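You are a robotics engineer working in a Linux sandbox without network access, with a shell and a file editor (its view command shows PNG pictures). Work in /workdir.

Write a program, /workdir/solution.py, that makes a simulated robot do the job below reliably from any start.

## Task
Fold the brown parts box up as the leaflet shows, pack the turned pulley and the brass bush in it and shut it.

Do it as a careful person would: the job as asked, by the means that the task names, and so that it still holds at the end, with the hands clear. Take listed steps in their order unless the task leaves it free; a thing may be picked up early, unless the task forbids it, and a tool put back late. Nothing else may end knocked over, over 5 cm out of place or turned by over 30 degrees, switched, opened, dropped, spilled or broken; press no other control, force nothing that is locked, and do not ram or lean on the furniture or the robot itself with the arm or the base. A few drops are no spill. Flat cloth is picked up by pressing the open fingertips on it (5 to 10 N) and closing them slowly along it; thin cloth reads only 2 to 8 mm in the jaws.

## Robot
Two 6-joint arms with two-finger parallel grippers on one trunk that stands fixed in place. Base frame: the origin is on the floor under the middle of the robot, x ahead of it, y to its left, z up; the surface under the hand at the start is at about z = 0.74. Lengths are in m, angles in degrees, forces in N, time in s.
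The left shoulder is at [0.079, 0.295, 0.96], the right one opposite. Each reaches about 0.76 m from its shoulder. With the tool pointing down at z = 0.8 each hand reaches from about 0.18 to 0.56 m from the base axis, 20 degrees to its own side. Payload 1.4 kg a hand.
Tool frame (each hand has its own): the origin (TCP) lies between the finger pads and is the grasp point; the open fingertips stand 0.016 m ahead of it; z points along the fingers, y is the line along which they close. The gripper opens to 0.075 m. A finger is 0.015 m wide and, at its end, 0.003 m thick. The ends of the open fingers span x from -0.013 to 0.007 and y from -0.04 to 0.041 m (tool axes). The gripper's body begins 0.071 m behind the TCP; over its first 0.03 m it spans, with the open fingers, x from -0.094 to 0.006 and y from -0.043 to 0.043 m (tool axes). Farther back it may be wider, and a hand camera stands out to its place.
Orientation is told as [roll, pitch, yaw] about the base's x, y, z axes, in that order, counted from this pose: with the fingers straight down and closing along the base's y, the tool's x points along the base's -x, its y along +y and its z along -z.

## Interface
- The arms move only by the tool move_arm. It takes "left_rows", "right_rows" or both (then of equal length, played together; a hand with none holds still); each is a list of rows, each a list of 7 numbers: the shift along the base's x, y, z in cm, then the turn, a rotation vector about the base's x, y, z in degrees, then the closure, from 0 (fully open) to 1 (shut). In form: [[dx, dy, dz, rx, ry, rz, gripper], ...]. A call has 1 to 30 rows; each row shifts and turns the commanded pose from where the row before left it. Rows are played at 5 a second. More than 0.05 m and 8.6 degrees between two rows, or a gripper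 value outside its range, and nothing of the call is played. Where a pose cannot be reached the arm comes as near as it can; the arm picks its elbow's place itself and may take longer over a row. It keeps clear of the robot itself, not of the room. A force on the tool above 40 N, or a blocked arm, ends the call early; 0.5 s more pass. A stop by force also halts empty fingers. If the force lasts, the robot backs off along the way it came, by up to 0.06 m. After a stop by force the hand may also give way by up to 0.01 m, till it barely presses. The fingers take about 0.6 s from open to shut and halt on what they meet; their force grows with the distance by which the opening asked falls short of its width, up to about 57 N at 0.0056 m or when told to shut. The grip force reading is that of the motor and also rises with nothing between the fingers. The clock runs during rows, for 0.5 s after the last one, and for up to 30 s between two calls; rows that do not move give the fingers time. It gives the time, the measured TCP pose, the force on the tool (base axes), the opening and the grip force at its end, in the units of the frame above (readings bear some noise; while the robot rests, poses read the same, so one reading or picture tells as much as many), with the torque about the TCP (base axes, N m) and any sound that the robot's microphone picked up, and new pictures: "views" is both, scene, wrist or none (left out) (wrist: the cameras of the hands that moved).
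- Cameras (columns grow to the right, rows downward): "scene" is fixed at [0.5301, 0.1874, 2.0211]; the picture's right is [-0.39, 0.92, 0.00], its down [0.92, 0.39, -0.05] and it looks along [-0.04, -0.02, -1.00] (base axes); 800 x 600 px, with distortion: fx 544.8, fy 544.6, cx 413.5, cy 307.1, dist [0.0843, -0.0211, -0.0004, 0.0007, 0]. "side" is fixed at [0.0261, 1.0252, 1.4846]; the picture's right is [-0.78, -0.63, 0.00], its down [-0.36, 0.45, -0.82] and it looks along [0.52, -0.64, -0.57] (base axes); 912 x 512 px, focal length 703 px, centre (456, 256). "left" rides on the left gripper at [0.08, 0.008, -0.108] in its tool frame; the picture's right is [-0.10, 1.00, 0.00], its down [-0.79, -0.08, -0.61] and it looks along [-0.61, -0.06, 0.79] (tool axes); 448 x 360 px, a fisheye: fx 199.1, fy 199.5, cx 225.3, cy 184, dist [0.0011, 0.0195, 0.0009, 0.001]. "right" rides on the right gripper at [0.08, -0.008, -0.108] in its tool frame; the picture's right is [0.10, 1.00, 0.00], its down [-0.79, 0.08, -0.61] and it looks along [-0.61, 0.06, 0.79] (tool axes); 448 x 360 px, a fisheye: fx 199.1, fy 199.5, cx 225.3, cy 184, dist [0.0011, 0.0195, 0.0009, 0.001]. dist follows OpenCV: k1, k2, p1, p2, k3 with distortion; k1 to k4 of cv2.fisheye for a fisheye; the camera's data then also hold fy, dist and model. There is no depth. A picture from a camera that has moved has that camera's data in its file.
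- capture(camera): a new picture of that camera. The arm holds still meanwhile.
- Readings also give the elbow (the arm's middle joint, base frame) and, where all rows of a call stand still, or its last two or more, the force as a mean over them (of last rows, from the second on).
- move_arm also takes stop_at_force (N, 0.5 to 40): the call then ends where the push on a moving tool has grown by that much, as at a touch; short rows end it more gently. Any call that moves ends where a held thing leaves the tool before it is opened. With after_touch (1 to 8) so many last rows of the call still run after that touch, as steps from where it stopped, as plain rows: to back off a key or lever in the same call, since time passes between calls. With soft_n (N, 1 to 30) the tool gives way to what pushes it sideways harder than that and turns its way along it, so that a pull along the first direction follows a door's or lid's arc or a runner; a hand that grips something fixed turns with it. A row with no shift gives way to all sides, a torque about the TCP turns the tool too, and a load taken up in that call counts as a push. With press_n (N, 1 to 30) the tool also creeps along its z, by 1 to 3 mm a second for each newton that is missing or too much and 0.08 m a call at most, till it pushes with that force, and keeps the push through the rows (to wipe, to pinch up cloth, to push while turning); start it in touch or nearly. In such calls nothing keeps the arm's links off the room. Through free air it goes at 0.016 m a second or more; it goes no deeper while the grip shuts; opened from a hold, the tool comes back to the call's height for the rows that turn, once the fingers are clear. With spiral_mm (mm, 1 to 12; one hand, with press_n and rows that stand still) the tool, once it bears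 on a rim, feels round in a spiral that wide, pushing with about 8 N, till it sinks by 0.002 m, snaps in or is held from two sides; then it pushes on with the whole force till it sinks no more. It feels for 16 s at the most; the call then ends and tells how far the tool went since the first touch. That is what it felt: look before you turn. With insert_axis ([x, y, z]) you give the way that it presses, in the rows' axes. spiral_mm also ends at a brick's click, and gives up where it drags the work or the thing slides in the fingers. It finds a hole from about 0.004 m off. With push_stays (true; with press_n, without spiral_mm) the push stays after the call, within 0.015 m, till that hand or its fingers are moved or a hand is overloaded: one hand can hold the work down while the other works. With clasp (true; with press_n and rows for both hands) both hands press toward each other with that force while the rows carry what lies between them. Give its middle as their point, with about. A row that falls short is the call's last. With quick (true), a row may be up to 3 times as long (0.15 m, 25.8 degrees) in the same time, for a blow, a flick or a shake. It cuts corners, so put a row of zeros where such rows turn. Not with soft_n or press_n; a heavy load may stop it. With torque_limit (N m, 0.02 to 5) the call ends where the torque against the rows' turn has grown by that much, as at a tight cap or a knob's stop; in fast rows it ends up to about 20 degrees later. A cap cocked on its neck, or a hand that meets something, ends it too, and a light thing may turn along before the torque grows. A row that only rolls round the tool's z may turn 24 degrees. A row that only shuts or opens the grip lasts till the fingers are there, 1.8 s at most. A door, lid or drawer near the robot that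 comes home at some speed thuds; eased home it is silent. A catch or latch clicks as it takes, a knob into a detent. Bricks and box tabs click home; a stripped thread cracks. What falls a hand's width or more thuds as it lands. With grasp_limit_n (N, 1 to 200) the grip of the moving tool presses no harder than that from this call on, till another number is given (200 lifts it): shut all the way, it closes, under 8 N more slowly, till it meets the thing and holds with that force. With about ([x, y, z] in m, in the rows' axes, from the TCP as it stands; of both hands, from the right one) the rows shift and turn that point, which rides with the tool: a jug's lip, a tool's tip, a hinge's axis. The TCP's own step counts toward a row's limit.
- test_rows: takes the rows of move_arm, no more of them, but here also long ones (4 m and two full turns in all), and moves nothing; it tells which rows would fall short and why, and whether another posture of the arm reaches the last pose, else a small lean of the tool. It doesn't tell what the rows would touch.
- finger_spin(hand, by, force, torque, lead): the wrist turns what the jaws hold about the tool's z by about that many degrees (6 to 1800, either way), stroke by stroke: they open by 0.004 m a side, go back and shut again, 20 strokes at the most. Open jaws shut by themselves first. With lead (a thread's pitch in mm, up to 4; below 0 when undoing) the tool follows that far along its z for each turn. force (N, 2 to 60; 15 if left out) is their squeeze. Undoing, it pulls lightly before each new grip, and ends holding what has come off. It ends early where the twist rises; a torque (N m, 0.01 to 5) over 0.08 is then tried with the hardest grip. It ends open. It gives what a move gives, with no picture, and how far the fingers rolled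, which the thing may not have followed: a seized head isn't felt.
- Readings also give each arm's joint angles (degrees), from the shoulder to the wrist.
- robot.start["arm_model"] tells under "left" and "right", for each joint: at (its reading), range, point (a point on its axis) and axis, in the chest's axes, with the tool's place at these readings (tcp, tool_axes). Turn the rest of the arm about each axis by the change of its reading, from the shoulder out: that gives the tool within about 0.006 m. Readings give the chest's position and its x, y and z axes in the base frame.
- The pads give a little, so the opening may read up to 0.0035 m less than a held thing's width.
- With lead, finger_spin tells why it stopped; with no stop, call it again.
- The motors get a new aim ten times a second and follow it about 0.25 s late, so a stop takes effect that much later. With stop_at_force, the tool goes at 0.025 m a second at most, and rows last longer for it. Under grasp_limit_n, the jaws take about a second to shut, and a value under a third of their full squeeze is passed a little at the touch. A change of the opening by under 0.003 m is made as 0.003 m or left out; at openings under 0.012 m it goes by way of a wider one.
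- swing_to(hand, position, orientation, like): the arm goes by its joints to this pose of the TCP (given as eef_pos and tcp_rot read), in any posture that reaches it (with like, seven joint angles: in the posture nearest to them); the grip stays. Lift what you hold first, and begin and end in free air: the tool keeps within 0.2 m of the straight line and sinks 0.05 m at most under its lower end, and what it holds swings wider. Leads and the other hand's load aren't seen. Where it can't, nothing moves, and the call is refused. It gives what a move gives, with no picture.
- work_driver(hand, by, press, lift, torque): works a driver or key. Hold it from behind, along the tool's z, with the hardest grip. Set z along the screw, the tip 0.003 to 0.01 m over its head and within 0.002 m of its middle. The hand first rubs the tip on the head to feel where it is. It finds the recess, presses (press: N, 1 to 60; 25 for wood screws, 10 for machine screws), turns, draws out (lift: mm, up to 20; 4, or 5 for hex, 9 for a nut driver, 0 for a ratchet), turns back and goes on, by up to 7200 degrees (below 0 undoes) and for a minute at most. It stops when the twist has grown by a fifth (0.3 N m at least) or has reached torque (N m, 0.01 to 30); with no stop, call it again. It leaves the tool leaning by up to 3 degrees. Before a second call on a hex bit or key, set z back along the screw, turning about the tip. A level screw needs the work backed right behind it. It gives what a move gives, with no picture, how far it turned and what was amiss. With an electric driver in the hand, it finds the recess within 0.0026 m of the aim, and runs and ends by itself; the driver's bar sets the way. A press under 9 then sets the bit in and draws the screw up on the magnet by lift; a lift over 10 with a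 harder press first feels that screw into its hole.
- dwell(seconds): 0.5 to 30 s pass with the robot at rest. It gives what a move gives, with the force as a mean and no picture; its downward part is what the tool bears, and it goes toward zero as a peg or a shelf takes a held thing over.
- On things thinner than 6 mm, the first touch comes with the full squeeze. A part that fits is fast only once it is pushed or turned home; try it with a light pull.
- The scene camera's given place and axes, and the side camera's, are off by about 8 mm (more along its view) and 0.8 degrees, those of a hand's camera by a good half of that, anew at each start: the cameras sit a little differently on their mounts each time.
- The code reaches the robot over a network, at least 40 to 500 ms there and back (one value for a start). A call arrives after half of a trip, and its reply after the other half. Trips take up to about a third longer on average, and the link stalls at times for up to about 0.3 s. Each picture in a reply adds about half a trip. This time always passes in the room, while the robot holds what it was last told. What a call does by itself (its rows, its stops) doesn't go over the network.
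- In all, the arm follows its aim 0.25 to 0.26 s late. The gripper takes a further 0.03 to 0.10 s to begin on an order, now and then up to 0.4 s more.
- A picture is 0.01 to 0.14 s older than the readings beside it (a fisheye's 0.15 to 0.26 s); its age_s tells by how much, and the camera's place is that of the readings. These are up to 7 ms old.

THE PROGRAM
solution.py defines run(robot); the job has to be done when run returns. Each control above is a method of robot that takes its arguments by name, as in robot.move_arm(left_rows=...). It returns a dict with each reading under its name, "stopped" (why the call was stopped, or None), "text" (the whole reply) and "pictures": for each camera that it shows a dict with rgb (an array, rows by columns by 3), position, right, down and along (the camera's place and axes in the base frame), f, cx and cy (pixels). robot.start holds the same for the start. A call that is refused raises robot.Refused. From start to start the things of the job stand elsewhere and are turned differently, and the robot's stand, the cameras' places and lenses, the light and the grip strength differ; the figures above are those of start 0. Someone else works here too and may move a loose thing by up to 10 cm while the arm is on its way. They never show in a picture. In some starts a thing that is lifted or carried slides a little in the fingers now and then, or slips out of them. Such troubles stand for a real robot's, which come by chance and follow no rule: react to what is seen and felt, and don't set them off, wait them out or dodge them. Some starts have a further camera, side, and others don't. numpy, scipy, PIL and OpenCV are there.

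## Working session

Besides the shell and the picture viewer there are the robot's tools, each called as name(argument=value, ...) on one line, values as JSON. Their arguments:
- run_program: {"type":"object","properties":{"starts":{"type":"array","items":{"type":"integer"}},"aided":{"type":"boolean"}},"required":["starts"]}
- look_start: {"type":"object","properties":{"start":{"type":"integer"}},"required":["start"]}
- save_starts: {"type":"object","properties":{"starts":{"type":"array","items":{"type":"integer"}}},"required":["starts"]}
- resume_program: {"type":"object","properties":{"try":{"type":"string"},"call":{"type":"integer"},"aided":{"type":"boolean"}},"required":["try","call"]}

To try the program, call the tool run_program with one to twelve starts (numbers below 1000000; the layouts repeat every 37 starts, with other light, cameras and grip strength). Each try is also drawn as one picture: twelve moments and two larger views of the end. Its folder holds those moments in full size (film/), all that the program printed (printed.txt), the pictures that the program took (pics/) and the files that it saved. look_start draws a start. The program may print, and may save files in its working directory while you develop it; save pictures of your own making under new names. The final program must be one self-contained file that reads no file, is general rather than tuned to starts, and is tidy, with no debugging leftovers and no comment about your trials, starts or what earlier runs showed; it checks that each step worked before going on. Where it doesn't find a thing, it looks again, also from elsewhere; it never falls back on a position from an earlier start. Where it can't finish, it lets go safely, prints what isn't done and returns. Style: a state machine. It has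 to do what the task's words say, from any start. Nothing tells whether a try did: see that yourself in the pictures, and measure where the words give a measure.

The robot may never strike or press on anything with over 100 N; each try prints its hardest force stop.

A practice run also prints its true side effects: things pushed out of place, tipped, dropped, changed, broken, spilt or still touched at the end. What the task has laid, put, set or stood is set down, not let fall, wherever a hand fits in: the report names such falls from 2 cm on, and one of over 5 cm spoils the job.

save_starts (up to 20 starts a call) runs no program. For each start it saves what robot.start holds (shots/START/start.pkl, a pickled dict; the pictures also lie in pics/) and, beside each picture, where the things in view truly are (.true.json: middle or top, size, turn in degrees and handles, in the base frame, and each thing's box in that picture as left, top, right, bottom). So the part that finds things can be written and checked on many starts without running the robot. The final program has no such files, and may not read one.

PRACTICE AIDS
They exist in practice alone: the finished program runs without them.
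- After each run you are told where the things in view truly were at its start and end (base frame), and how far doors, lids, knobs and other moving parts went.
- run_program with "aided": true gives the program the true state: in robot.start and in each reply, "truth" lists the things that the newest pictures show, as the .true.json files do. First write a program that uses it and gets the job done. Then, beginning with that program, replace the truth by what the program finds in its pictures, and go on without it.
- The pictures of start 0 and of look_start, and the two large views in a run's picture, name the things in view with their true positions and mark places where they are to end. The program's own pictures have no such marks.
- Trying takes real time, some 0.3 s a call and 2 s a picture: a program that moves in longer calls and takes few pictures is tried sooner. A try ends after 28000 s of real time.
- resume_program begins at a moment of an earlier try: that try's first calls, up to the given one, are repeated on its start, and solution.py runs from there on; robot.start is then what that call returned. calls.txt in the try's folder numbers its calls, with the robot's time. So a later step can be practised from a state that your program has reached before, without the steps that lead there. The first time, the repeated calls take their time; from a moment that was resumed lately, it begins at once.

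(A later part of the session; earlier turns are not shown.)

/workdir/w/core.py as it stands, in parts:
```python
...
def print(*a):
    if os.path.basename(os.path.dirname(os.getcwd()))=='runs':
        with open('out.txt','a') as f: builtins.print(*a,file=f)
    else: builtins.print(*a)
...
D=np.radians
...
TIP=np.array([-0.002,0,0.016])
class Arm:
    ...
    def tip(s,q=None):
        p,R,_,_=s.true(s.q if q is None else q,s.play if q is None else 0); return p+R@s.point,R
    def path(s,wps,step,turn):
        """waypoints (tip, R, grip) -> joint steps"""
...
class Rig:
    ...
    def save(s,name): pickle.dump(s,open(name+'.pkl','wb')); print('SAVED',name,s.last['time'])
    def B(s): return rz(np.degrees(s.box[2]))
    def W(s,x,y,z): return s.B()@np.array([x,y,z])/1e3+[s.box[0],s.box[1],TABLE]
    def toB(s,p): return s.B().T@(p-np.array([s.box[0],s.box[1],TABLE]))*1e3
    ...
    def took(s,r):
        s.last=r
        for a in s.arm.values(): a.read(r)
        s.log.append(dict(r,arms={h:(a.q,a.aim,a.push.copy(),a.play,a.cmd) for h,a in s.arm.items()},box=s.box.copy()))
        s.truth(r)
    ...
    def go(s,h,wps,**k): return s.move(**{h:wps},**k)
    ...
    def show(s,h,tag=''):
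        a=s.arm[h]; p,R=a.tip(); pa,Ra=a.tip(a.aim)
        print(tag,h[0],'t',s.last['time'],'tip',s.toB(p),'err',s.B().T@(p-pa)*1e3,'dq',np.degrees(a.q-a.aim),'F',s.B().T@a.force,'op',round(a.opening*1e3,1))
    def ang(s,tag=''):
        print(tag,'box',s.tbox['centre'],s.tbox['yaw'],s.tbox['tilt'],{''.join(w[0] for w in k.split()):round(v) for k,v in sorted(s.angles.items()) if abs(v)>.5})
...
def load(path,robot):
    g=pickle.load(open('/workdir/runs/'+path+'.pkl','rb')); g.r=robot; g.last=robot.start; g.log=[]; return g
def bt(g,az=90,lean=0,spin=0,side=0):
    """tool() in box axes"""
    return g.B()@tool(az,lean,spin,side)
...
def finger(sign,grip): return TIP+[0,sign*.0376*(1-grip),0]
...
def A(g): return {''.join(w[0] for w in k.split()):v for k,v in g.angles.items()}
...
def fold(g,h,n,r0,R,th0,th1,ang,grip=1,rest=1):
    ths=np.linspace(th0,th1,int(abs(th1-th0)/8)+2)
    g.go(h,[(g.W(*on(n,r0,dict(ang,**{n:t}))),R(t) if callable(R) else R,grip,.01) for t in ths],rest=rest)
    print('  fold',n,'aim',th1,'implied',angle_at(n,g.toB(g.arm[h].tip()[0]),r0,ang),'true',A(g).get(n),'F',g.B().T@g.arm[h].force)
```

```bash
cd /workdir; cat w/lib.py; echo -----; cat w/fit.py; echo -----; cat w/cam.py; echo ----; cat w/geo.py; cat w/o
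```

```text
import numpy as np, cv2, pickle
from scipy.spatial.transform import Rotation as Rot
from cam import project
R0=np.diag([-1.,1,-1])
def rv(v): return cv2.Rodrigues(np.asarray(v,float))[0]
def vr(R): return Rot.from_matrix(R).as_rotvec()
def rx(a): return rv([np.radians(a),0,0])
def ry(a): return rv([0,np.radians(a),0])
def rz(a): return rv([0,0,np.radians(a)])
def rpy(r,p,y): return rz(y)@ry(p)@rx(r)@R0
def to_rpy(R): return Rot.from_matrix(R@R0).as_euler('xyz',degrees=True)
IDX=[0,1,3,4,5,6]
class Kin:
    def __init__(s,m,chest):
        s.at=np.radians(np.array(m['at'])[IDX]); s.rng=np.radians(np.array(m['range'])[IDX])
        s.pt=np.array(m['point'])[IDX]+chest; s.ax=np.array(m['axis'])[IDX]; s.ax/=np.linalg.norm(s.ax,axis=1)[:,None]
        s.p=np.array(m['tcp'])+chest; u,_,v=np.linalg.svd(np.array(m['tool_axes']).T); s.R=u@v
    def fk(s,q,full=False):
        R=np.eye(3);t=np.zeros(3);A=[];P=[]
        for i in range(6):
            A.append(R@s.ax[i]);P.append(R@s.pt[i]+t)
            r=rv(s.ax[i]*(q[i]-s.at[i])); t=t+R@(s.pt[i]-r@s.pt[i]); R=R@r
        p=R@s.p+t
        if full: return p,R@s.R,np.array(A),np.array(P)
        return p,R@s.R
    def jac(s,q):
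        p,R,A,P=s.fk(q,True)
        return p,R,np.vstack([np.cross(A,p-P).T,A.T])
    def ik(s,p,R,q=None,n=60):
        q=(s.at if q is None else q).copy()
        for _ in range(n):
            pp,RR,J=s.jac(q); e=np.r_[p-pp,0.2*cv2.Rodrigues(R@RR.T)[0].ravel()]
            if np.linalg.norm(e)<1e-5: break
            J[3:]*=0.2
            d=J.T@np.linalg.solve(J@J.T+1e-4*np.eye(6),e); d*=min(1,0.4/np.abs(d).max())
            q=np.clip(q+d,s.rng[:,0],s.rng[:,1])
        return q,np.linalg.norm(e)
class Bot:
    def __init__(s,robot,model=None):
        s.r=robot; s.last=robot.start; s.log=[]
        s.cmd={h:[*s.pose(h),0.0] for h in ('left','right')}
        m=model or robot.start['arm_model']
        s.kin={h:Kin(m[h],np.array([0,0,0.96])) for h in m}
    def pose(s,h): return np.array(s.last[h+'_eef_pos']),rpy(*s.last[h+'_tcp_rot'])
    def q(s,h): return np.radians(np.array(s.last[h+'_joint angles'])[IDX])
    def rows(s,h,wps,step=0.03,turn=8):
        p,R,g=s.cmd[h]; out=[]
        for (p1,R1,g1) in wps:
            p1=p if p1 is None else np.array(p1,float); R1=R if R1 is None else R1; g1=g if g1 is None else g1
            w=np.degrees(vr(R1@R.T)); n=int(max(1,np.ceil(np.linalg.norm(p1-p)/step),np.ceil(np.linalg.norm(w)/turn)))
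            out+=[[*((p1-p)*100/n),*(w/n),g1]]*n
            p,R,g=p1,R1,g1
        s.cmd[h]=[p,R,g]
        return [[float(x) for x in r] for r in out]
    def move(s,left=None,right=None,step=0.03,turn=8,views='none',**k):
        rows={h:s.rows(h,w,step,turn) for h,w in (('left',left),('right',right)) if w}
        n=max(len(r) for r in rows.values())
        for h,r in rows.items(): r+=[[0,0,0,0,0,0,r[-1][6]]]*(n-len(r))
        for i in range(0,n,30):
            s.last=s.r.move_arm(**{h+'_rows':r[i:i+30] for h,r in rows.items()},views=views if i+30>=n else 'none',**k)
            s.last['cmd']={h:list(c) for h,c in s.cmd.items()}; s.last['rows']={h:r[i:i+30] for h,r in rows.items()}; s.log.append(s.last)
            if s.last['stopped']: print('STOP',s.last['stopped']); break
        return s.last
    def cap(s,c):
        r=s.r.capture(camera=c); s.log.append(r); return r
    def show(s,h,tag=''):
        p,R=s.pose(h); c=s.cmd[h]
        print(tag,h,'t',s.last['time'],'p',p,'err mm',np.round((p-c[0])*1000,1),'deg',np.round(np.degrees(vr(R@c[1].T)),1),'F',s.last[h+'_contact_force'],'op',s.last[h+'_opening'])
-----
import numpy as np,cv2
from scipy.ndimage import map_coordinates
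from lib import *
HALF=[(0,-183.6),(33,-183.6),(35,-187),(66,-187),(68,-183.6),(86,-183.6),(89,-120),(93,-118.8),(137.7,-118.8),(147.7,-99.7),(147.7,-59),(149.7,-58),(149.7,58),(147.7,59),(147.7,99.2),(137.5,118.3),(94.7,118.3),None,(87,125.2),(97.4,128.1),(108.8,135.7),(121,151.3),(131.1,169.4),(136.8,183.5),(136.8,207),(87,226.2),(87,232.5),(82,232.5),(70.5,282.5),(0,282.5)]
CREASE=[((91.5,-55),(91.5,55)),((0,61.5),(88,61.5)),((0,-61.5),(28,-61.5)),((0,119.6),(84,119.6)),((0,232.5),(78,232.5)),((87,130),(87,225)),((97,58.3),(146,58.3)),((97,-58.3),(146,-58.3))]
SLIT=[((93.9,63),(93.9,116)),((93.9,-63),(93.9,-116)),((35,-55.4),(66,-55.4))]
def samples(step=5):
    out=[]
    segs=[(a,b,0) for a,b in zip(HALF,HALF[1:]) if a and b]+[(a,b,1) for a,b in CREASE]+[(a,b,2) for a,b in SLIT]
    for k,(a,b,kind) in enumerate(segs):
        a,b=np.array(a,float),np.array(b,float); L=np.linalg.norm(b-a)
        if L<8: continue
        d=(b-a)/L; n=np.array([d[1],-d[0]]); m=max(1,int((L-4)/step))
        for t in (np.arange(m)+0.5)/m:
            p=a+d*(2+t*(L-4))
            for sx in (1,-1): out.append([p[0]*sx/1e3,p[1]/1e3,0.003,n[0]*sx,n[1],0,kind,k,t])
    return np.array(out),segs
S,SEGS=samples()
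def measure(c,img,R,t,rng,S=S):
    P,N,kind=S[:,:3],S[:,3:6],S[:,6]
    uv=project(c,P,R,t); T=np.cross(N,[0,0,1]); tv=project(c,P+T*1e-3,R,t)-uv; tv/=np.linalg.norm(tv,axis=1)[:,None]+1e-9
    nv=np.stack([tv[:,1],-tv[:,0]],1); dn=((project(c,P+N*1e-3,R,t)-uv)*nv).sum(1); nv*=np.sign(dn)[:,None]
    o=np.arange(-rng-4,rng+4.01,0.5)
    q=uv[:,None,None]+o[None,:,None,None]*nv[:,None,None]+np.array([-1.5,0,1.5])[None,None,:,None]*tv[:,None,None]
    q=q.astype(np.float32).reshape(len(P),-1,2)
    prof=cv2.remap(img,q[...,0].copy(),q[...,1].copy(),cv2.INTER_LINEAR).reshape(len(P),len(o),3,3).mean(2)
    I=prof.sum(2)/3; ch=(prof[...,0]-prof[...,2])/(prof.sum(2)+10); rb=prof[...,0]-prof[...,2]
    c0=slice(8,len(o)-8); sh=lambda a,k:a[:,8+k:len(o)-8+k]
    inb=np.minimum(sh(ch,-4),sh(ch,-7))>0.11
    e=(sh(rb,-2)-sh(rb,2))/(sh(I,-5)+5)*inb*(sh(I,5)>0.45*sh(I,-5))
    both=(np.minimum(sh(ch,-8),sh(ch,8))>0.11)
    w=np.clip(np.abs(dn)*3.5*2,3,8).astype(int)
    rid=np.zeros_like(e)
    for k in np.unique(w):
        m=w==k; rid[m]=((np.minimum(sh(I,-k),sh(I,k))-(sh(I,-1)+sh(I,0)+sh(I,1))/3)/(sh(I,k)+5))[m]
    sc=np.where(kind[:,None]==0,e/0.15,np.where(kind[:,None]==1,rid*both/0.03*(rid<0.2),rid*both/0.12))
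    j=np.argmax(sc,1); i=np.arange(len(P)); best=sc[i,j]
    ok=(best>1)&(j>0)&(j<sc.shape[1]-1)&(uv[:,0]>5)&(uv[:,1]>5)&(uv[:,0]<img.shape[1]-5)&(uv[:,1]<img.shape[0]-5)&(np.abs(dn)>0.15)
    j=np.clip(j,1,sc.shape[1]-2); a,b=sc[i,j-1],sc[i,j+1]
    d=o[c0][j]+0.25*(a-b)/np.minimum(a+b-2*best,-1e-6)
    return ok,uv+nv*d[:,None],nv,np.abs(dn)
def fit(c,R,t,rngs=(24,24,16,12,8,5,3,3)):
    img=c['rgb'].astype(np.float32)
    for rng in rngs:
        ok,m,nv,dn=measure(c,img,R,t,rng,S if rng<10 else S[S[:,6]!=1]); P=(S if rng<10 else S[S[:,6]!=1])[ok,:3]; m=m[ok]; nv=nv[ok]
        for it in range(6):
            f=lambda x:((project(c,P,R@rv(x[3:]).T,t+x[:3])-m)*nv).sum(1)
            r=f(np.zeros(6)); J=np.stack([(f(np.eye(6)[k]*1e-5)-r)/1e-5 for k in range(6)],1)
            s=max(0.5,1.5*np.median(np.abs(r))); w=1/(1+(r/s)**2)
            H=J.T@(J*w[:,None])+np.diag([1e4]*3+[1e2]*3); x=-np.linalg.solve(H,J.T@(w*r)); R=R@rv(x[3:]).T; t=t+x[:3]
    return R,t,dict(ok=ok,r=r,dn=dn[ok],m=m,cov=np.linalg.inv(H)*s*s)
def camR(c): u,_,v=np.linalg.svd(np.array([c['right'],c['down'],c['along']],float)); return u@v
def draw(c,R,t,info=None,z=2):
    im=cv2.resize(c['rgb'][...,::-1].copy(),None,fx=z,fy=z,interpolation=cv2.INTER_CUBIC)
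    for p in project(c,S[:,:3],R,t): cv2.circle(im,tuple(((p+.5)*z).astype(int)),1,(0,0,255),-1)
    if info:
        for p in info['m']: cv2.circle(im,tuple(((p+.5)*z).astype(int)),1,(0,255,0),-1)
    return im
-----
import numpy as np, cv2
def project(c,P,R=None,t=None):
    if R is None: R=np.array([c['right'],c['down'],c['along']],float); t=np.array(c['position'],float)
    q=(np.asarray(P,float)-t)@R.T
    x,y,z=q[...,0],q[...,1],q[...,2]
    d=c.get('dist'); m=c.get('model')
    if m=='fisheye':
        r=np.hypot(x,y)+1e-12; th=np.arctan2(r,z); t2=th*th
        td=th*(1+t2*(d[0]+t2*(d[1]+t2*(d[2]+t2*d[3]))))
        u,v=td*x/r,td*y/r
    else:
        z=np.maximum(z,1e-3);u,v=x/z,y/z
        if d is not None:
            r2=np.minimum(u*u+v*v,4); k=1+r2*(d[0]+r2*(d[1]+r2*d[4]))
            u,v=u*k+2*d[2]*u*v+d[3]*(r2+2*u*u),v*k+d[2]*(r2+2*v*v)+2*d[3]*u*v
    return np.stack([c['f']*u+c['cx'],c.get('fy',c['f'])*v+c['cy']],-1)
----
import json,glob,numpy as np,collections
acc=collections.defaultdict(list)
def things(i):
    T={}
    for f in glob.glob(f'/workdir/shots/{i}/pics/*.true.json'):
        for t in json.load(open(f))['things']: T[t['name']]=t
    return T
def frame(T):
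    b=T['brown parts box']; c=np.array(b['centre'][:2]); y=np.radians(b['yaw'])
    ns=[n for n in ('lid','inner wall','back wall','wall top','front wall','tuck flap') if 'brown parts box '+n in T]
    P=np.array([T['brown parts box '+n]['centre'][:2] for n in ns]+[c])
    u,s,v=np.linalg.svd(P-P.mean(0)); Y=v[0]
    if Y@np.array([-np.sin(y),np.cos(y)])<0: Y=-Y
    return c,np.array([[Y[1],-Y[0]],Y])
if __name__=='__main__':
  for i in range(37):
    T=things(i); c,R=frame(T)
    for n,t in T.items():
        if n.startswith('brown'):
            for k in ('centre','pivot','top'):
                if k in t: acc[n,k].append(np.r_[R@(np.array(t[k][:2])-c),t[k][2]])
            if 'handles' in t: acc[n,'h'].append(np.r_[R@(np.array(t['handles'][0][:2])-c),0])
            if 'axis' in t: acc[n,'ax'].append(np.r_[R@(np.array(t['axis'][:2])),0]/1000)
  for k,v in acc.items(): print(k[0][16:],k[1],len(v),np.round(np.mean(v,0)*1000,1))
  names=set()
  for i in range(40): names|=set(things(i))
  print([n for n in names if not n.startswith('brown')])
  import pickle
  for i in range(37):
    s=pickle.load(open(f'/workdir/shots/{i}/start.pkl','rb')); T=things(i); l=T.get('leaflet')
    p=s['pictures']['scene']
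    print(i,p['position'],round(p['f']),p['rgb'].shape[:2],l and (l['centre'][:2],l['yaw']), s['chest position'])
#!/bin/bash
cd /workdir; for d in $(ls -d runs/* | tail -${1:-1}); do echo "== $d"; cut -c1-210 $d/out.txt; tail -8 $d/printed.txt; done; date
```

View /workdir/start0/pics/000_side.png

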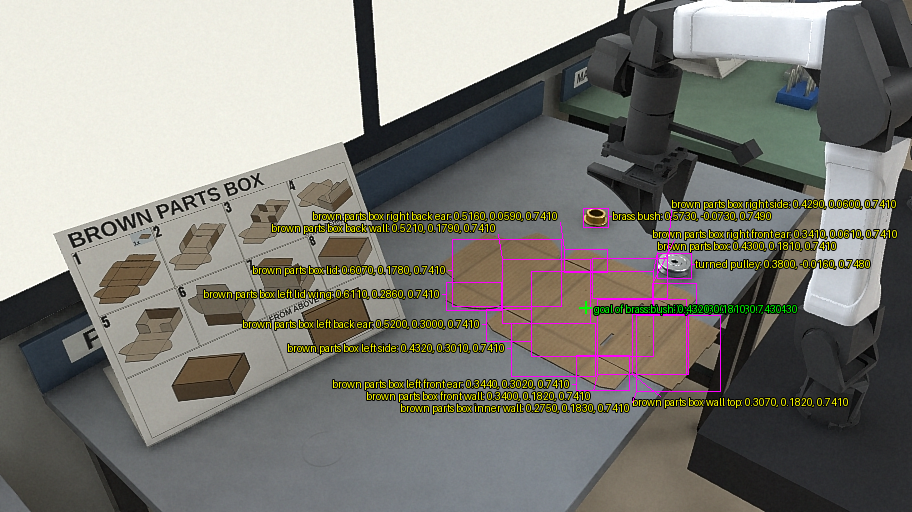

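```bash
cd /workdir; cat > solution.py <<'E'
import sys,os
sys.path.insert(0,'/workdir/w')
from core import *
def run(robot):
    g=load('008_start10/pressed',robot); h='left'; a=g.arm[h]; sx=-1
    g.go('right',[(g.W(60,0,-26),None,1,.005)],rest=1); g.show('right')
    def st():
        p=g.toB(a.tip()[0]); return '(%.1f %.1f |%.1f F%.0f,%.0f)'%(p[0],p[2],A(g)['ls'],*(g.B().T@a.force)[[0,2]])
    for lean,down,pen in [(0,-5,30),(0,-5,50),(6,-5,30),(6,-5,50),(12,-5,30),(12,-5,50),(18,-5,30),(18,-5,50),(-5,-5,40)]:
        R=bt(g,90,0,0,lean*sx); a.point=finger(-sx,.5); out=[]
        g.go(h,[(g.W(sx*160,0,20),R,.5),(g.W(sx*158,0,8),R,.5,.01),(g.W(sx*155,0,down),R,.5,.005)]); out.append(st())
        g.go(h,[(g.W(sx*(149-pen),0,down),R,.5,.008)]); out.append(st())
        g.go(h,[(g.W(sx*(149-pen),0,9),R,.5,.008)]); out.append(st())
        g.took(robot.dwell(seconds=1)); out.append(st())
        g.took(robot.dwell(seconds=3)); out.append(st())
        g.go(h,[(g.W(sx*(149-pen),0,0),R,.5,.01),(g.W(sx*160,0,3),R,.5,.02),(g.W(sx*162,0,20),R,.5,.02)]); 
        print(lean,down,pen,*out,'rest %.1f'%A(g)['ls'],g.tbox['centre'][:2],g.tbox['yaw'])
E
```

```text
(no output)
```

resume_program(try="008_start10", call=22, aided=true)

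```text
start 10: the program ran to its end; ended at 184 s after 55 calls; force stops 0; side effects: pk box is still touched; picture: runs/012_start10/film.png
truly, at the start (base frame, m): brown parts box middle [0.341, 0.069, 0.741], turned -101.0 degrees; turned pulley middle [0.417, -0.137, 0.748], turned 157.0 degrees; brown parts box inside top [0.343, 0.068, 0.743], turned -101.0 degrees; brass bush middle [0.46, -0.23, 0.749], turned 157.0 degrees; brown parts box right back ear middle [0.405, -0.066, 0.741], turned to 0.0 degrees (shut 90.0, open 0.0); brown parts box right side middle [0.319, -0.05, 0.741], turned to -0.0 degrees (shut 90.0, open 0.0); brown parts box front wall middle [0.252, 0.085, 0.741], turned to -0.0 degrees (shut 90.0, open 0.0); brown parts box left side middle [0.364, 0.187, 0.741], turned to -0.0 degrees (shut 90.0, open 0.0); brown parts box wall top middle [0.22, 0.091, 0.741], turned to -0.0 degrees (shut 90.0, open 0.0); brown parts box left front ear middle [0.277, 0.203, 0.741], turned to -0.0 degrees (shut 90.0, open 0.0); brown parts box right lid wing middle [0.498, -0.07, 0.741], turned to 0.0 degrees (shut 90.0, open 0.0); brown parts box right front ear middle [0.233, -0.034, 0.741], turned to -0.0 degrees (shut 90.0, open 0.0); brown parts box back wall middle [0.431, 0.052, 0.741], turned to -0.0 degrees (shut 90.0, open 0.0); brown parts box inner wall middle [0.189, 0.097, 0.741], turned to -0.0 degrees (shut 90.0, open 0.0); brown parts box left back ear middle [0.45, 0.171, 0.741], turned to 0.0 degrees (shut 90.0, open 0.0); brown parts box lid middle [0.515, 0.036, 0.741], turned to -0.0 degrees (shut 90.0, open 0.0)
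truly, at the end (base frame, m): brown parts box middle [0.342, 0.074, 0.741], turned -101.0 degrees; turned pulley middle [0.417, -0.137, 0.748], turned 157.0 degrees; brown parts box inside top [0.344, 0.073, 0.743], turned -101.0 degrees; brass bush middle [0.46, -0.23, 0.749], turned 157.0 degrees; brown parts box left side middle [0.364, 0.192, 0.742], turned to 0.0 degrees (shut 90.0, open 0.0); brown parts box right side middle [0.32, -0.045, 0.742], turned to 0.1 degrees (shut 90.0, open 0.0); brown parts box left back ear middle [0.45, 0.176, 0.742], turned to 0.1 degrees (shut 90.0, open 0.0); brown parts box left front ear middle [0.278, 0.208, 0.742], turned to 0.0 degrees (shut 90.0, open 0.0); brown parts box right front ear middle [0.234, -0.028, 0.742], turned to 0.0 degrees (shut 90.0, open 0.0); brown parts box right back ear middle [0.406, -0.061, 0.742], turned to 0.1 degrees (shut 90.0, open 0.0); brown parts box front wall middle [0.253, 0.091, 0.742], turned to 0.0 degrees (shut 90.0, open 0.0); brown parts box back wall middle [0.431, 0.057, 0.741], turned to 0.0 degrees (shut 90.0, open 0.0); brown parts box wall top middle [0.221, 0.097, 0.742], turned to -0.0 degrees (shut 90.0, open 0.0); brown parts box inner wall middle [0.19, 0.102, 0.742], turned to -0.0 degrees (shut 90.0, open 0.0); brown parts box left lid wing middle [0.538, 0.147, 0.742], turned to -0.0 degrees (shut 90.0, open 0.0); brown parts box right lid wing middle [0.498, -0.065, 0.742], turned to 0.0 degrees (shut 90.0, open 0.0)
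truly, parts that move: brown parts box right back ear turns from 90 (shut) to 0 (open) degrees: 0 at the start, 0 to 0.1 on the way, 0.1 at the end; brown parts box right side turns from 90 (shut) to 0 (open) degrees: -0 at the start, -0 to 0.1 on the way, 0.1 at the end; brown parts box front wall turns from 90 (shut) to 0 (open) degrees: -0 at the start, -0 to -0 on the way, 0 at the end; brown parts box left side turns from 90 (shut) to 0 (open) degrees: -0 at the start, -0 to 7.5 on the way, 0 at the end; brown parts box wall top turns from 90 (shut) to 0 (open) degrees: -0 at the start, -0 to -0 on the way, -0 at the end; brown parts box left front ear turns from 90 (shut) to 0 (open) degrees: -0 at the start, -0 to -0 on the way, 0 at the end; brown parts box right lid wing turns from 90 (shut) to 0 (open) degrees: 0 at the start, 0 to 0 on the way, 0 at the end; brown parts box right front ear turns from 90 (shut) to 0 (open) degrees: -0 at the start, -0 to -0 on the way, 0 at the end
```

```bash
/workdir/w/o
```

```text
== runs/012_start10
 r t 75.2 tip [60.5 -0.4  1.3] err [ 0.5 -0.4 27.3] dq [-0.3 -3.7 -0.4  4.3 -0.8 -0.1] F [ 5.9  0.6 16.9] op 0.0
0 -5 30 (-159.1 2.4 |-0.0 F-2,8) (-142.9 5.4 |-0.0 F-5,4) (-124.1 8.4 |0.0 F-0,-1) (-122.6 9.8 |0.0 F-0,-1) (-122.4 10.1 |0.0 F0,0) rest 0.0 [0.341, 0.069] -101.0
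0 -5 50 (-162.4 2.8 |-0.0 F-2,7) (-124.4 5.3 |0.0 F-6,8) (-102.9 8.4 |0.0 F0,-0) (-102.4 9.2 |0.0 F-0,-1) (-102.1 9.6 |0.0 F-0,-1) rest 0.0 [0.341, 0.07] -101.0
6 -5 30 (-155.6 -0.1 |0.0 F-1,7) (-147.5 1.3 |0.0 F-9,7) (-120.7 9.5 |0.0 F-0,-0) (-119.8 10.4 |0.0 F1,-0) (-119.6 10.8 |0.0 F0,-1) rest 0.0 [0.342, 0.07] -101.0
6 -5 50 (-158.6 0.1 |0.0 F-2,6) (-121.2 2.1 |-0.0 F-4,5) (-102.0 8.8 |0.0 F-1,-1) (-100.6 9.6 |0.0 F0,-1) (-100.3 10.0 |0.0 F-0,-1) rest 0.0 [0.342, 0.071] -101.0
12 -5 30 (-156.0 0.4 |0.0 F-2,6) (-147.8 -0.1 |-0.0 F-7,6) (-147.7 5.3 |5.0 F-5,-1) (-147.7 5.8 |5.5 F-6,-2) (-147.4 6.1 |5.9 F-7,-2) rest 1.1 [0.342, 0.071] -101.0
12 -5 50 (-158.9 -0.0 |1.1 F-2,7) (-146.3 0.2 |1.8 F-13,7) (-146.1 5.4 |6.4 F-10,-1) (-146.1 6.1 |7.2 F-10,-1) (-146.0 6.4 |7.5 F-11,-1) rest 0.7 [0.341, 0.071] -101.0
18 -5 30 (-155.7 0.8 |0.7 F-2,7) (-148.2 0.2 |0.4 F-9,4) (-148.0 3.3 |2.8 F-7,-0) (-147.9 3.9 |3.4 F-7,-1) (-147.9 4.3 |3.9 F-8,-1) rest 1.3 [0.342, 0.071] -101.0
18 -5 50 (-160.8 0.3 |1.2 F-2,7) (-146.7 0.0 |0.8 F-12,7) (-146.4 1.2 |1.2 F-10,-2) (-146.3 1.6 |1.9 F-12,-2) (-146.2 2.0 |2.3 F-11,-2) rest 0.9 [0.341, 0.071] -101.0
-5 -5 40 (-159.1 5.3 |-0.0 F-1,9) (-136.5 9.0 |0.0 F-6,8) (-113.1 9.6 |0.0 F1,-1) (-111.3 9.8 |0.0 F-0,-1) (-111.1 10.2 |0.0 F0,-0) rest 0.0 [0.342, 0.074] -101.0
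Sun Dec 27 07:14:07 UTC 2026
```

```bash
cd /workdir; cat > solution.py <<'E'
import sys,os
sys.path.insert(0,'/workdir/w')
from core import *
def run(robot):
    g=load('008_start10/pressed',robot); h='left'; a=g.arm[h]; sx=-1
    g.go('right',[(g.W(60,0,-26),None,1,.005)],rest=1); g.show('right')
    def st():
        p=g.toB(a.tip()[0]); return '(%.1f %.1f |%.1f F%.0f,%.0f)'%(p[0],p[2],A(g)['ls'],*(g.B().T@a.force)[[0,2]])
    lean,down,pen=14,-5,40
    R=bt(g,90,0,0,lean*sx); a.point=finger(-sx,.5); out=[]
    g.go(h,[(g.W(sx*160,0,20),R,.5),(g.W(sx*158,0,8),R,.5,.01),(g.W(sx*155,0,down),R,.5,.005),(g.W(sx*(149-pen),0,down),R,.5,.008)]); out.append(st())
    for th in range(10,61,10):
        g.go(h,[(g.W(sx*(91.5+58*np.cos(D(t))-pen*np.cos(D(t))**2),0,58*np.sin(D(t))),R,.5,.006) for t in (th-5,th)]); out.append(st())
    print(*out)
    g.go(h,[(g.W(sx*165,0,46),R,.5,.01),(g.W(sx*165,0,15),R,1,.015)]); g.ang('lifted')
    if A(g)['ls']<12: return
    a.point=TIP; R=bt(g,90,0,0,-25); r0=(-91.5-42,0,-1.5)
    g.go('left',[(g.W(-150,0,12),R,1,.01)]); t0=20
    for t in (70,90,105,115,125):
        fold(g,'left','ls',r0,R,t0,t,{}); t0=t-55; fold(g,'left','ls',r0,R,t,t0,{})
        if t==105:
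            for i in range(2): g.took(robot.dwell(seconds=8)); g.ang()
    g.go('left',[(g.W(-130,0,90),R,1)],rest=2,views='wrist'); g.ang(); g.save('ls')
E
```

```text
(no output)
```

resume_program(try="008_start10", call=22, aided=true)

```text
start 10: the program ran to its end; ended at 87 s after 9 calls; force stops 0; side effects: pk box is still touched; picture: runs/013_start10/film.png
truly, at the start (base frame, m): brown parts box middle [0.341, 0.069, 0.741], turned -101.0 degrees; turned pulley middle [0.417, -0.137, 0.748], turned 157.0 degrees; brown parts box inside top [0.343, 0.068, 0.743], turned -101.0 degrees; brass bush middle [0.46, -0.23, 0.749], turned 157.0 degrees; brown parts box right back ear middle [0.405, -0.066, 0.741], turned to 0.0 degrees (shut 90.0, open 0.0); brown parts box right side middle [0.319, -0.05, 0.741], turned to -0.0 degrees (shut 90.0, open 0.0); brown parts box front wall middle [0.252, 0.085, 0.741], turned to -0.0 degrees (shut 90.0, open 0.0); brown parts box left side middle [0.364, 0.187, 0.741], turned to -0.0 degrees (shut 90.0, open 0.0); brown parts box wall top middle [0.22, 0.091, 0.741], turned to -0.0 degrees (shut 90.0, open 0.0); brown parts box left front ear middle [0.277, 0.203, 0.741], turned to -0.0 degrees (shut 90.0, open 0.0); brown parts box right lid wing middle [0.498, -0.07, 0.741], turned to 0.0 degrees (shut 90.0, open 0.0); brown parts box right front ear middle [0.233, -0.034, 0.741], turned to -0.0 degrees (shut 90.0, open 0.0); brown parts box back wall middle [0.431, 0.052, 0.741], turned to -0.0 degrees (shut 90.0, open 0.0); brown parts box inner wall middle [0.189, 0.097, 0.741], turned to -0.0 degrees (shut 90.0, open 0.0); brown parts box left back ear middle [0.45,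 0.171, 0.741], turned to 0.0 degrees (shut 90.0, open 0.0); brown parts box lid middle [0.515, 0.036, 0.741], turned to -0.0 degrees (shut 90.0, open 0.0)
truly, at the end (base frame, m): brown parts box middle [0.341, 0.069, 0.741], turned -101.0 degrees; turned pulley middle [0.417, -0.137, 0.748], turned 157.0 degrees; brown parts box inside top [0.343, 0.069, 0.743], turned -101.0 degrees; brass bush middle [0.46, -0.23, 0.749], turned 157.0 degrees; brown parts box left side middle [0.364, 0.188, 0.742], turned to 0.0 degrees (shut 90.0, open 0.0); brown parts box right side middle [0.319, -0.049, 0.742], turned to 0.1 degrees (shut 90.0, open 0.0); brown parts box left front ear middle [0.278, 0.204, 0.742], turned to 0.0 degrees (shut 90.0, open 0.0); brown parts box left back ear middle [0.45, 0.171, 0.742], turned to 0.1 degrees (shut 90.0, open 0.0); brown parts box right front ear middle [0.233, -0.033, 0.742], turned to 0.0 degrees (shut 90.0, open 0.0); brown parts box right back ear middle [0.405, -0.065, 0.742], turned to 0.1 degrees (shut 90.0, open 0.0); brown parts box front wall middle [0.252, 0.086, 0.742], turned to 0.0 degrees (shut 90.0, open 0.0); brown parts box back wall middle [0.431, 0.052, 0.741], turned to 0.0 degrees (shut 90.0, open 0.0); brown parts box wall top middle [0.22, 0.092, 0.742], turned to -0.0 degrees (shut 90.0, open 0.0); brown parts box inner wall middle [0.189, 0.098, 0.742], turned to -0.0 degrees (shut 90.0, open 0.0); brown parts box right lid wing middle [0.497, -0.07, 0.742], turned to 0.0 degrees (shut 90.0, open 0.0); brown parts box lid middle [0.515, 0.037, 0.742], turned to -0.0 degrees (shut 90.0, open 0.0)
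truly, parts that move: brown parts box right back ear turns from 90 (shut) to 0 (open) degrees: 0 at the start, 0 to 0.1 on the way, 0.1 at the end; brown parts box right side turns from 90 (shut) to 0 (open) degrees: -0 at the start, -0 to 0.1 on the way, 0.1 at the end; brown parts box front wall turns from 90 (shut) to 0 (open) degrees: -0 at the start, -0 to -0 on the way, 0 at the end; brown parts box left side turns from 90 (shut) to 0 (open) degrees: -0 at the start, -0 to 12.9 on the way, 0 at the end; brown parts box wall top turns from 90 (shut) to 0 (open) degrees: -0 at the start, -0 to -0 on the way, -0 at the end; brown parts box left front ear turns from 90 (shut) to 0 (open) degrees: -0 at the start, -0 to -0 on the way, 0 at the end; brown parts box right lid wing turns from 90 (shut) to 0 (open) degrees: 0 at the start, 0 to 0 on the way, 0 at the end; brown parts box right front ear turns from 90 (shut) to 0 (open) degrees: -0 at the start, -0 to -0 on the way, 0 at the end
```

```bash
/workdir/w/o
```

```text
== runs/013_start10
 r t 75.2 tip [60.5 -0.4  1.3] err [ 0.5 -0.4 27.3] dq [-0.3 -3.7 -0.4  4.3 -0.8 -0.1] F [ 5.9  0.6 16.9] op 0.0
(-145.6 0.3 |-0.0 F-9,7) (-145.8 4.7 |4.4 F-6,-2) (-145.3 13.1 |12.9 F-5,-2) (-123.3 27.4 |0.0 F0,-1) (-121.5 35.7 |0.0 F0,0) (-121.3 42.7 |0.0 F0,-0) (-115.8 49.1 |0.0 F-0,-1)
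lifted box [0.341, 0.069, 0.741] -101.0 0 {}
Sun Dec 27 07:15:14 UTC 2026
```

```bash
cd /workdir; sed -i 's/lean,down,pen=14,-5,40/lean,down,pen=14,-6,65/; s/g.W(60,0,-26)/g.W(60,0,-36)/' solution.py
```

```text
(no output)
```

resume_program(try="008_start10", call=22, aided=true)

```text
start 10: the program ran to its end; ended at 135 s after 23 calls; force stops 0; side effects: pk box is still touched; picture: runs/014_start10/film.png
truly, at the start (base frame, m): brown parts box middle [0.341, 0.069, 0.741], turned -101.0 degrees; turned pulley middle [0.417, -0.137, 0.748], turned 157.0 degrees; brown parts box inside top [0.343, 0.068, 0.743], turned -101.0 degrees; brass bush middle [0.46, -0.23, 0.749], turned 157.0 degrees; brown parts box right back ear middle [0.405, -0.066, 0.741], turned to 0.0 degrees (shut 90.0, open 0.0); brown parts box right side middle [0.319, -0.05, 0.741], turned to -0.0 degrees (shut 90.0, open 0.0); brown parts box front wall middle [0.252, 0.085, 0.741], turned to -0.0 degrees (shut 90.0, open 0.0); brown parts box left side middle [0.364, 0.187, 0.741], turned to -0.0 degrees (shut 90.0, open 0.0); brown parts box wall top middle [0.22, 0.091, 0.741], turned to -0.0 degrees (shut 90.0, open 0.0); brown parts box left front ear middle [0.277, 0.203, 0.741], turned to -0.0 degrees (shut 90.0, open 0.0); brown parts box right lid wing middle [0.498, -0.07, 0.741], turned to 0.0 degrees (shut 90.0, open 0.0); brown parts box right front ear middle [0.233, -0.034, 0.741], turned to -0.0 degrees (shut 90.0, open 0.0); brown parts box back wall middle [0.431, 0.052, 0.741], turned to -0.0 degrees (shut 90.0, open 0.0); brown parts box inner wall middle [0.189, 0.097, 0.741], turned to -0.0 degrees (shut 90.0, open 0.0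); brown parts box left back ear middle [0.45, 0.171, 0.741], turned to 0.0 degrees (shut 90.0, open 0.0); brown parts box lid middle [0.515, 0.036, 0.741], turned to -0.0 degrees (shut 90.0, open 0.0)
truly, at the end (base frame, m): brown parts box middle [0.342, 0.072, 0.741], turned -101.0 degrees; turned pulley middle [0.417, -0.137, 0.748], turned 157.0 degrees; brown parts box inside top [0.343, 0.071, 0.743], turned -101.0 degrees; brass bush middle [0.46, -0.23, 0.749], turned 157.0 degrees; brown parts box right side middle [0.319, -0.047, 0.742], turned to 0.1 degrees (shut 90.0, open 0.0); brown parts box left side middle [0.364, 0.19, 0.747], turned to 10.2 degrees (shut 90.0, open 0.0); brown parts box right front ear middle [0.233, -0.031, 0.742], turned to 0.0 degrees (shut 90.0, open 0.0); brown parts box right back ear middle [0.406, -0.063, 0.742], turned to 0.1 degrees (shut 90.0, open 0.0); brown parts box front wall middle [0.252, 0.088, 0.742], turned to -0.0 degrees (shut 90.0, open 0.0); brown parts box back wall middle [0.431, 0.055, 0.741], turned to 0.1 degrees (shut 90.0, open 0.0); brown parts box left back ear middle [0.45, 0.173, 0.747], turned to 0.1 degrees (shut 90.0, open 0.0); brown parts box left front ear middle [0.277, 0.206, 0.747], turned to 0.0 degrees (shut 90.0, open 0.0); brown parts box wall top middle [0.22, 0.094, 0.742], turned to -0.0 degrees (shut 90.0, open 0.0); brown parts box inner wall middle [0.189, 0.1, 0.742], turned to -0.0 degrees (shut 90.0, open 0.0); brown parts box right lid wing middle [0.498, -0.067, 0.741], turned to 0.0 degrees (shut 90.0, open 0.0); brown parts box lid middle [0.515, 0.039, 0.742], turned to -0.1 degrees (shut 90.0, open 0.0)
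truly, parts that move: brown parts box right back ear turns from 90 (shut) to 0 (open) degrees: 0 at the start, 0 to 0.1 on the way, 0.1 at the end; brown parts box right side turns from 90 (shut) to 0 (open) degrees: -0 at the start, -0 to 0.1 on the way, 0.1 at the end; brown parts box front wall turns from 90 (shut) to 0 (open) degrees: -0 at the start, -0 to -0 on the way, -0 at the end; brown parts box left side turns from 90 (shut) to 0 (open) degrees: -0 at the start, -0 to 37 on the way, 10.2 at the end; brown parts box wall top turns from 90 (shut) to 0 (open) degrees: -0 at the start, -0 to -0 on the way, -0 at the end; brown parts box left front ear turns from 90 (shut) to 0 (open) degrees: -0 at the start, -0 to -0 on the way, 0 at the end; brown parts box right lid wing turns from 90 (shut) to 0 (open) degrees: 0 at the start, 0 to 0 on the way, 0 at the end; brown parts box right front ear turns from 90 (shut) to 0 (open) degrees: -0 at the start, -0 to -0 on the way, 0 at the end
```

```bash
/workdir/w/o
```

```text
== runs/014_start10
 r t 75.6 tip [59.9 -1.1  0.7] err [-0.1 -1.1 36.7] dq [-0.7 -4.9 -0.5  5.7 -1.6 -0.2] F [ 8.9 -0.1 23.5] op 0.0
(-144.0 1.3 |1.6 F-15,9) (-144.3 3.8 |3.9 F-10,-2) (-143.6 14.1 |14.0 F-8,-2) (-141.0 23.8 |24.3 F-7,-0) (-135.3 34.8 |37.0 F-5,0) (-109.4 43.3 |12.9 F0,-0) (-109.7 48.3 |12.9 F1,-0)
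lifted box [0.341, 0.069, 0.741] -101.0 0 {'ls': 13}
  fold ls aim 70 implied 66.5 true 14.6 F [-0.4  2.4 -0.7]
  fold ls aim 15 implied 16.25 true 9.1 F [-0.2 -0.2  1.2]
  fold ls aim 90 implied 88.5 true 10.2 F [-0.6  1.4 -0.1]
  fold ls aim 35 implied 35.5 true 10.2 F [-0.3 -0.9  1.2]
  fold ls aim 105 implied 103.0 true 10.2 F [-0.1  0.5 -0.4]
  fold ls aim 50 implied 51.25 true 10.2 F [ 0.  -1.2  1.3]
 box [0.341, 0.071, 0.741] -101.0 0 {'ls': 10}
 box [0.342, 0.071, 0.741] -101.0 0 {'ls': 10}
  fold ls aim 115 implied 115.0 true 10.2 F [-1.  -0.6  0.2]
  fold ls aim 60 implied 59.75 true 10.2 F [-0.9 -1.   0.9]
  fold ls aim 125 implied 124.5 true 10.2 F [-1.6 -0.6  0.9]
  fold ls aim 70 implied 69.5 true 10.2 F [ 0.  -1.8  0.6]
 box [0.342, 0.072, 0.741] -101.0 0 {'ls': 10}
SAVED ls 135.2
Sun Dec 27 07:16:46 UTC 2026
```

```bash
cd /workdir; cat >> w/core.py <<'E'
def dump(g,name='log'): pickle.dump([{k:v for k,v in r.items() if k not in('pictures',)} for r in g.log],open(name+'.pkl','wb'))
E
cat > solution.py <<'E'
import sys,os
sys.path.insert(0,'/workdir/w')
from core import *
def run(robot):
    g=load('008_start10/pressed',robot); h='left'; a=g.arm[h]; sx=-1
    for x,y,z in [(60,0,-36),(40,0,-36),(80,0,-36),(60,20,-36),(60,-20,-36),(60,0,-36)]:
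        g.go('right',[(g.W(x,y,z),None,1,.01)],rest=2)
    lean,down,pen=14,-6,65
    R=bt(g,90,0,0,lean*sx); a.point=finger(-sx,.5)
    g.go(h,[(g.W(sx*160,0,20),R,.5),(g.W(sx*158,0,8),R,.5,.01),(g.W(sx*155,0,down),R,.5,.005),(g.W(sx*(149-pen),0,down),R,.5,.008)],rest=2)
    for th in range(10,61,10):
        g.go(h,[(g.W(sx*(91.5+(58-pen)*np.cos(D(t))),0,58*np.sin(D(t))-.25*pen*np.sin(D(t))),R,.5,.006) for t in (th-5,th)],rest=2); g.show(h,A(g)['ls'])
    g.go(h,[(g.W(sx*165,0,46),R,.5,.01),(g.W(sx*165,0,15),R,1,.015)]); g.ang('lifted')
    a.point=TIP; R=bt(g,90,0,0,-30); r0=(-91.5-42,0,-1.5)
    g.go('left',[(g.W(-160,0,5),R,1,.01),(g.W(-135,0,5),R,1,.01)]); t0=10
    for t in (70,90,105,115,125):
        fold(g,'left','ls',r0,R,t0,t,{},rest=2); t0=t-55; fold(g,'left','ls',r0,R,t,t0,{})
        if t==105:
            for i in range(2): g.took(robot.dwell(seconds=8)); g.ang()
    g.go('left',[(g.W(-130,0,90),R,1)],rest=2,views='wrist'); g.ang(); g.save('ls'); dump(g)
E
```

```text
(no output)
```

resume_program(try="008_start10", call=22, aided=true)

```text
start 10: the program ran to its end; ended at 148 s after 28 calls; force stops 0; side effects: pk box is still touched; picture: runs/015_start10/film.png
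truly, at the start (base frame, m): brown parts box middle [0.341, 0.069, 0.741], turned -101.0 degrees; turned pulley middle [0.417, -0.137, 0.748], turned 157.0 degrees; brown parts box inside top [0.343, 0.068, 0.743], turned -101.0 degrees; brass bush middle [0.46, -0.23, 0.749], turned 157.0 degrees; brown parts box right back ear middle [0.405, -0.066, 0.741], turned to 0.0 degrees (shut 90.0, open 0.0); brown parts box right side middle [0.319, -0.05, 0.741], turned to -0.0 degrees (shut 90.0, open 0.0); brown parts box front wall middle [0.252, 0.085, 0.741], turned to -0.0 degrees (shut 90.0, open 0.0); brown parts box left side middle [0.364, 0.187, 0.741], turned to -0.0 degrees (shut 90.0, open 0.0); brown parts box wall top middle [0.22, 0.091, 0.741], turned to -0.0 degrees (shut 90.0, open 0.0); brown parts box left front ear middle [0.277, 0.203, 0.741], turned to -0.0 degrees (shut 90.0, open 0.0); brown parts box right lid wing middle [0.498, -0.07, 0.741], turned to 0.0 degrees (shut 90.0, open 0.0); brown parts box right front ear middle [0.233, -0.034, 0.741], turned to -0.0 degrees (shut 90.0, open 0.0); brown parts box back wall middle [0.431, 0.052, 0.741], turned to -0.0 degrees (shut 90.0, open 0.0); brown parts box inner wall middle [0.189, 0.097, 0.741], turned to -0.0 degrees (shut 90.0, open 0.0); brown parts box left back ear middle [0.45, 0.171, 0.741], turned to 0.0 degrees (shut 90.0, open 0.0); brown parts box lid middle [0.515, 0.036, 0.741], turned to -0.0 degrees (shut 90.0, open 0.0)
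truly, at the end (base frame, m): brown parts box middle [0.342, 0.073, 0.741], turned -101.0 degrees; turned pulley middle [0.417, -0.137, 0.748], turned 157.0 degrees; brown parts box inside top [0.344, 0.072, 0.743], turned -101.0 degrees; brass bush middle [0.46, -0.23, 0.749], turned 157.0 degrees; brown parts box right side middle [0.32, -0.046, 0.742], turned to 0.1 degrees (shut 90.0, open 0.0); brown parts box left side middle [0.362, 0.177, 0.767], turned to 60.9 degrees (shut 90.0, open 0.0); brown parts box right front ear middle [0.234, -0.03, 0.742], turned to 0.0 degrees (shut 90.0, open 0.0); brown parts box right back ear middle [0.406, -0.062, 0.742], turned to 0.1 degrees (shut 90.0, open 0.0); brown parts box front wall middle [0.253, 0.089, 0.742], turned to 0.0 degrees (shut 90.0, open 0.0); brown parts box back wall middle [0.432, 0.056, 0.741], turned to 0.1 degrees (shut 90.0, open 0.0); brown parts box left back ear middle [0.448, 0.16, 0.767], turned to 0.1 degrees (shut 90.0, open 0.0); brown parts box left front ear middle [0.276, 0.193, 0.767], turned to 0.0 degrees (shut 90.0, open 0.0); brown parts box wall top middle [0.221, 0.095, 0.742], turned to -0.0 degrees (shut 90.0, open 0.0); brown parts box inner wall middle [0.19, 0.101, 0.742], turned to -0.0 degrees (shut 90.0, open 0.0); brown parts box right lid wing middle [0.499, -0.066, 0.742], turned to 0.1 degrees (shut 90.0, open 0.0); brown parts box lid middle [0.516, 0.04, 0.742], turned to -0.0 degrees (shut 90.0, open 0.0)
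truly, parts that move: brown parts box right back ear turns from 90 (shut) to 0 (open) degrees: 0 at the start, 0 to 0.1 on the way, 0.1 at the end; brown parts box right side turns from 90 (shut) to 0 (open) degrees: -0 at the start, -0 to 0.1 on the way, 0.1 at the end; brown parts box front wall turns from 90 (shut) to 0 (open) degrees: -0 at the start, -0 to 0.1 on the way, 0 at the end; brown parts box left side turns from 90 (shut) to 0 (open) degrees: -0 at the start, -0 to 116.6 on the way, 60.9 at the end; brown parts box wall top turns from 90 (shut) to 0 (open) degrees: -0 at the start, -0 to -0 on the way, -0 at the end; brown parts box left front ear turns from 90 (shut) to 0 (open) degrees: -0 at the start, -0 to -0 on the way, 0 at the end; brown parts box right lid wing turns from 90 (shut) to 0 (open) degrees: 0 at the start, 0 to 0.1 on the way, 0.1 at the end; brown parts box right front ear turns from 90 (shut) to 0 (open) degrees: -0 at the start, -0 to -0 on the way, 0 at the end
```

```bash
/workdir/w/o
```

```text
== runs/015_start10
2.6 l t 89.4 tip [-146.4    0.8    3. ] err [-61.8   0.8  -4.2] dq [-3.5  0.5 -0.1  2.  12.  -3.9] F [-12.8   1.3  -2. ] op 39.2
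8.9 l t 90.8 tip [-146.1    1.5    9. ] err [-61.2   1.5  -5.2] dq [-3.4  0.6  0.   1.7 12.  -3.8] F [-10.9   0.2  -1.3] op 38.9
16.2 l t 92.3 tip [-144.8    1.2   16.2] err [-59.4   1.2  -4.7] dq [-3.1  0.5  0.   1.8 12.  -3.5] F [-10.7  -0.5  -1.3] op 38.9
24.1 l t 93.8 tip [-143.1    1.5   23.5] err [-56.9   1.5  -3.3] dq [-2.9  0.3 -0.2  2.1 11.6 -3.2] F [-8.5  0.7  0. ] op 38.9
31.6 l t 95.2 tip [-140.3    1.6   30.2] err [-53.3   1.6  -1.8] dq [-2.7  0.  -0.2  2.1 10.7 -3.1] F [-8.3 -0.6 -1.3] op 38.6
37.5 l t 96.7 tip [-137.     1.4   35. ] err [-49.    1.4  -1.1] dq [-2.5 -0.2 -0.1  2.   9.9 -2.8] F [-7.4  0.4  0.7] op 38.6
lifted box [0.342, 0.072, 0.741] -101.0 0 {'ls': 14}
  fold ls aim 70 implied 48.0 true 49.7 F [-6.7  1.1  3.3]
  fold ls aim 15 implied 11.0 true 14.1 F [-3.4 -1.6  2.7]
  fold ls aim 90 implied 70.75 true 73.6 F [-2.9  0.4 -0.5]
  fold ls aim 35 implied 28.0 true 42.0 F [-0.7 -1.8  1.2]
  fold ls aim 105 implied 90.0 true 93.2 F [-2.7  2.2  0.6]
  fold ls aim 50 implied 44.25 true 55.1 F [-0.  -1.7  0.4]
 box [0.342, 0.072, 0.741] -101.0 0 {'ls': 55}
 box [0.342, 0.072, 0.741] -101.0 0 {'ls': 55}
  fold ls aim 115 implied 101.75 true 105.6 F [-3.6  0.2  1.5]
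  fold ls aim 60 implied 53.75 true 62.5 F [ 0.2 -1.9  0.8]
  fold ls aim 125 implied 113.5 true 116.6 F [-3.8 -0.5  1.2]
  fold ls aim 70 implied 63.25 true 69.7 F [ 0.4 -2.7  0.4]
 box [0.342, 0.073, 0.741] -101.0 0 {'ls': 61}
SAVED ls 148.2
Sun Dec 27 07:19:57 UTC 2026
```

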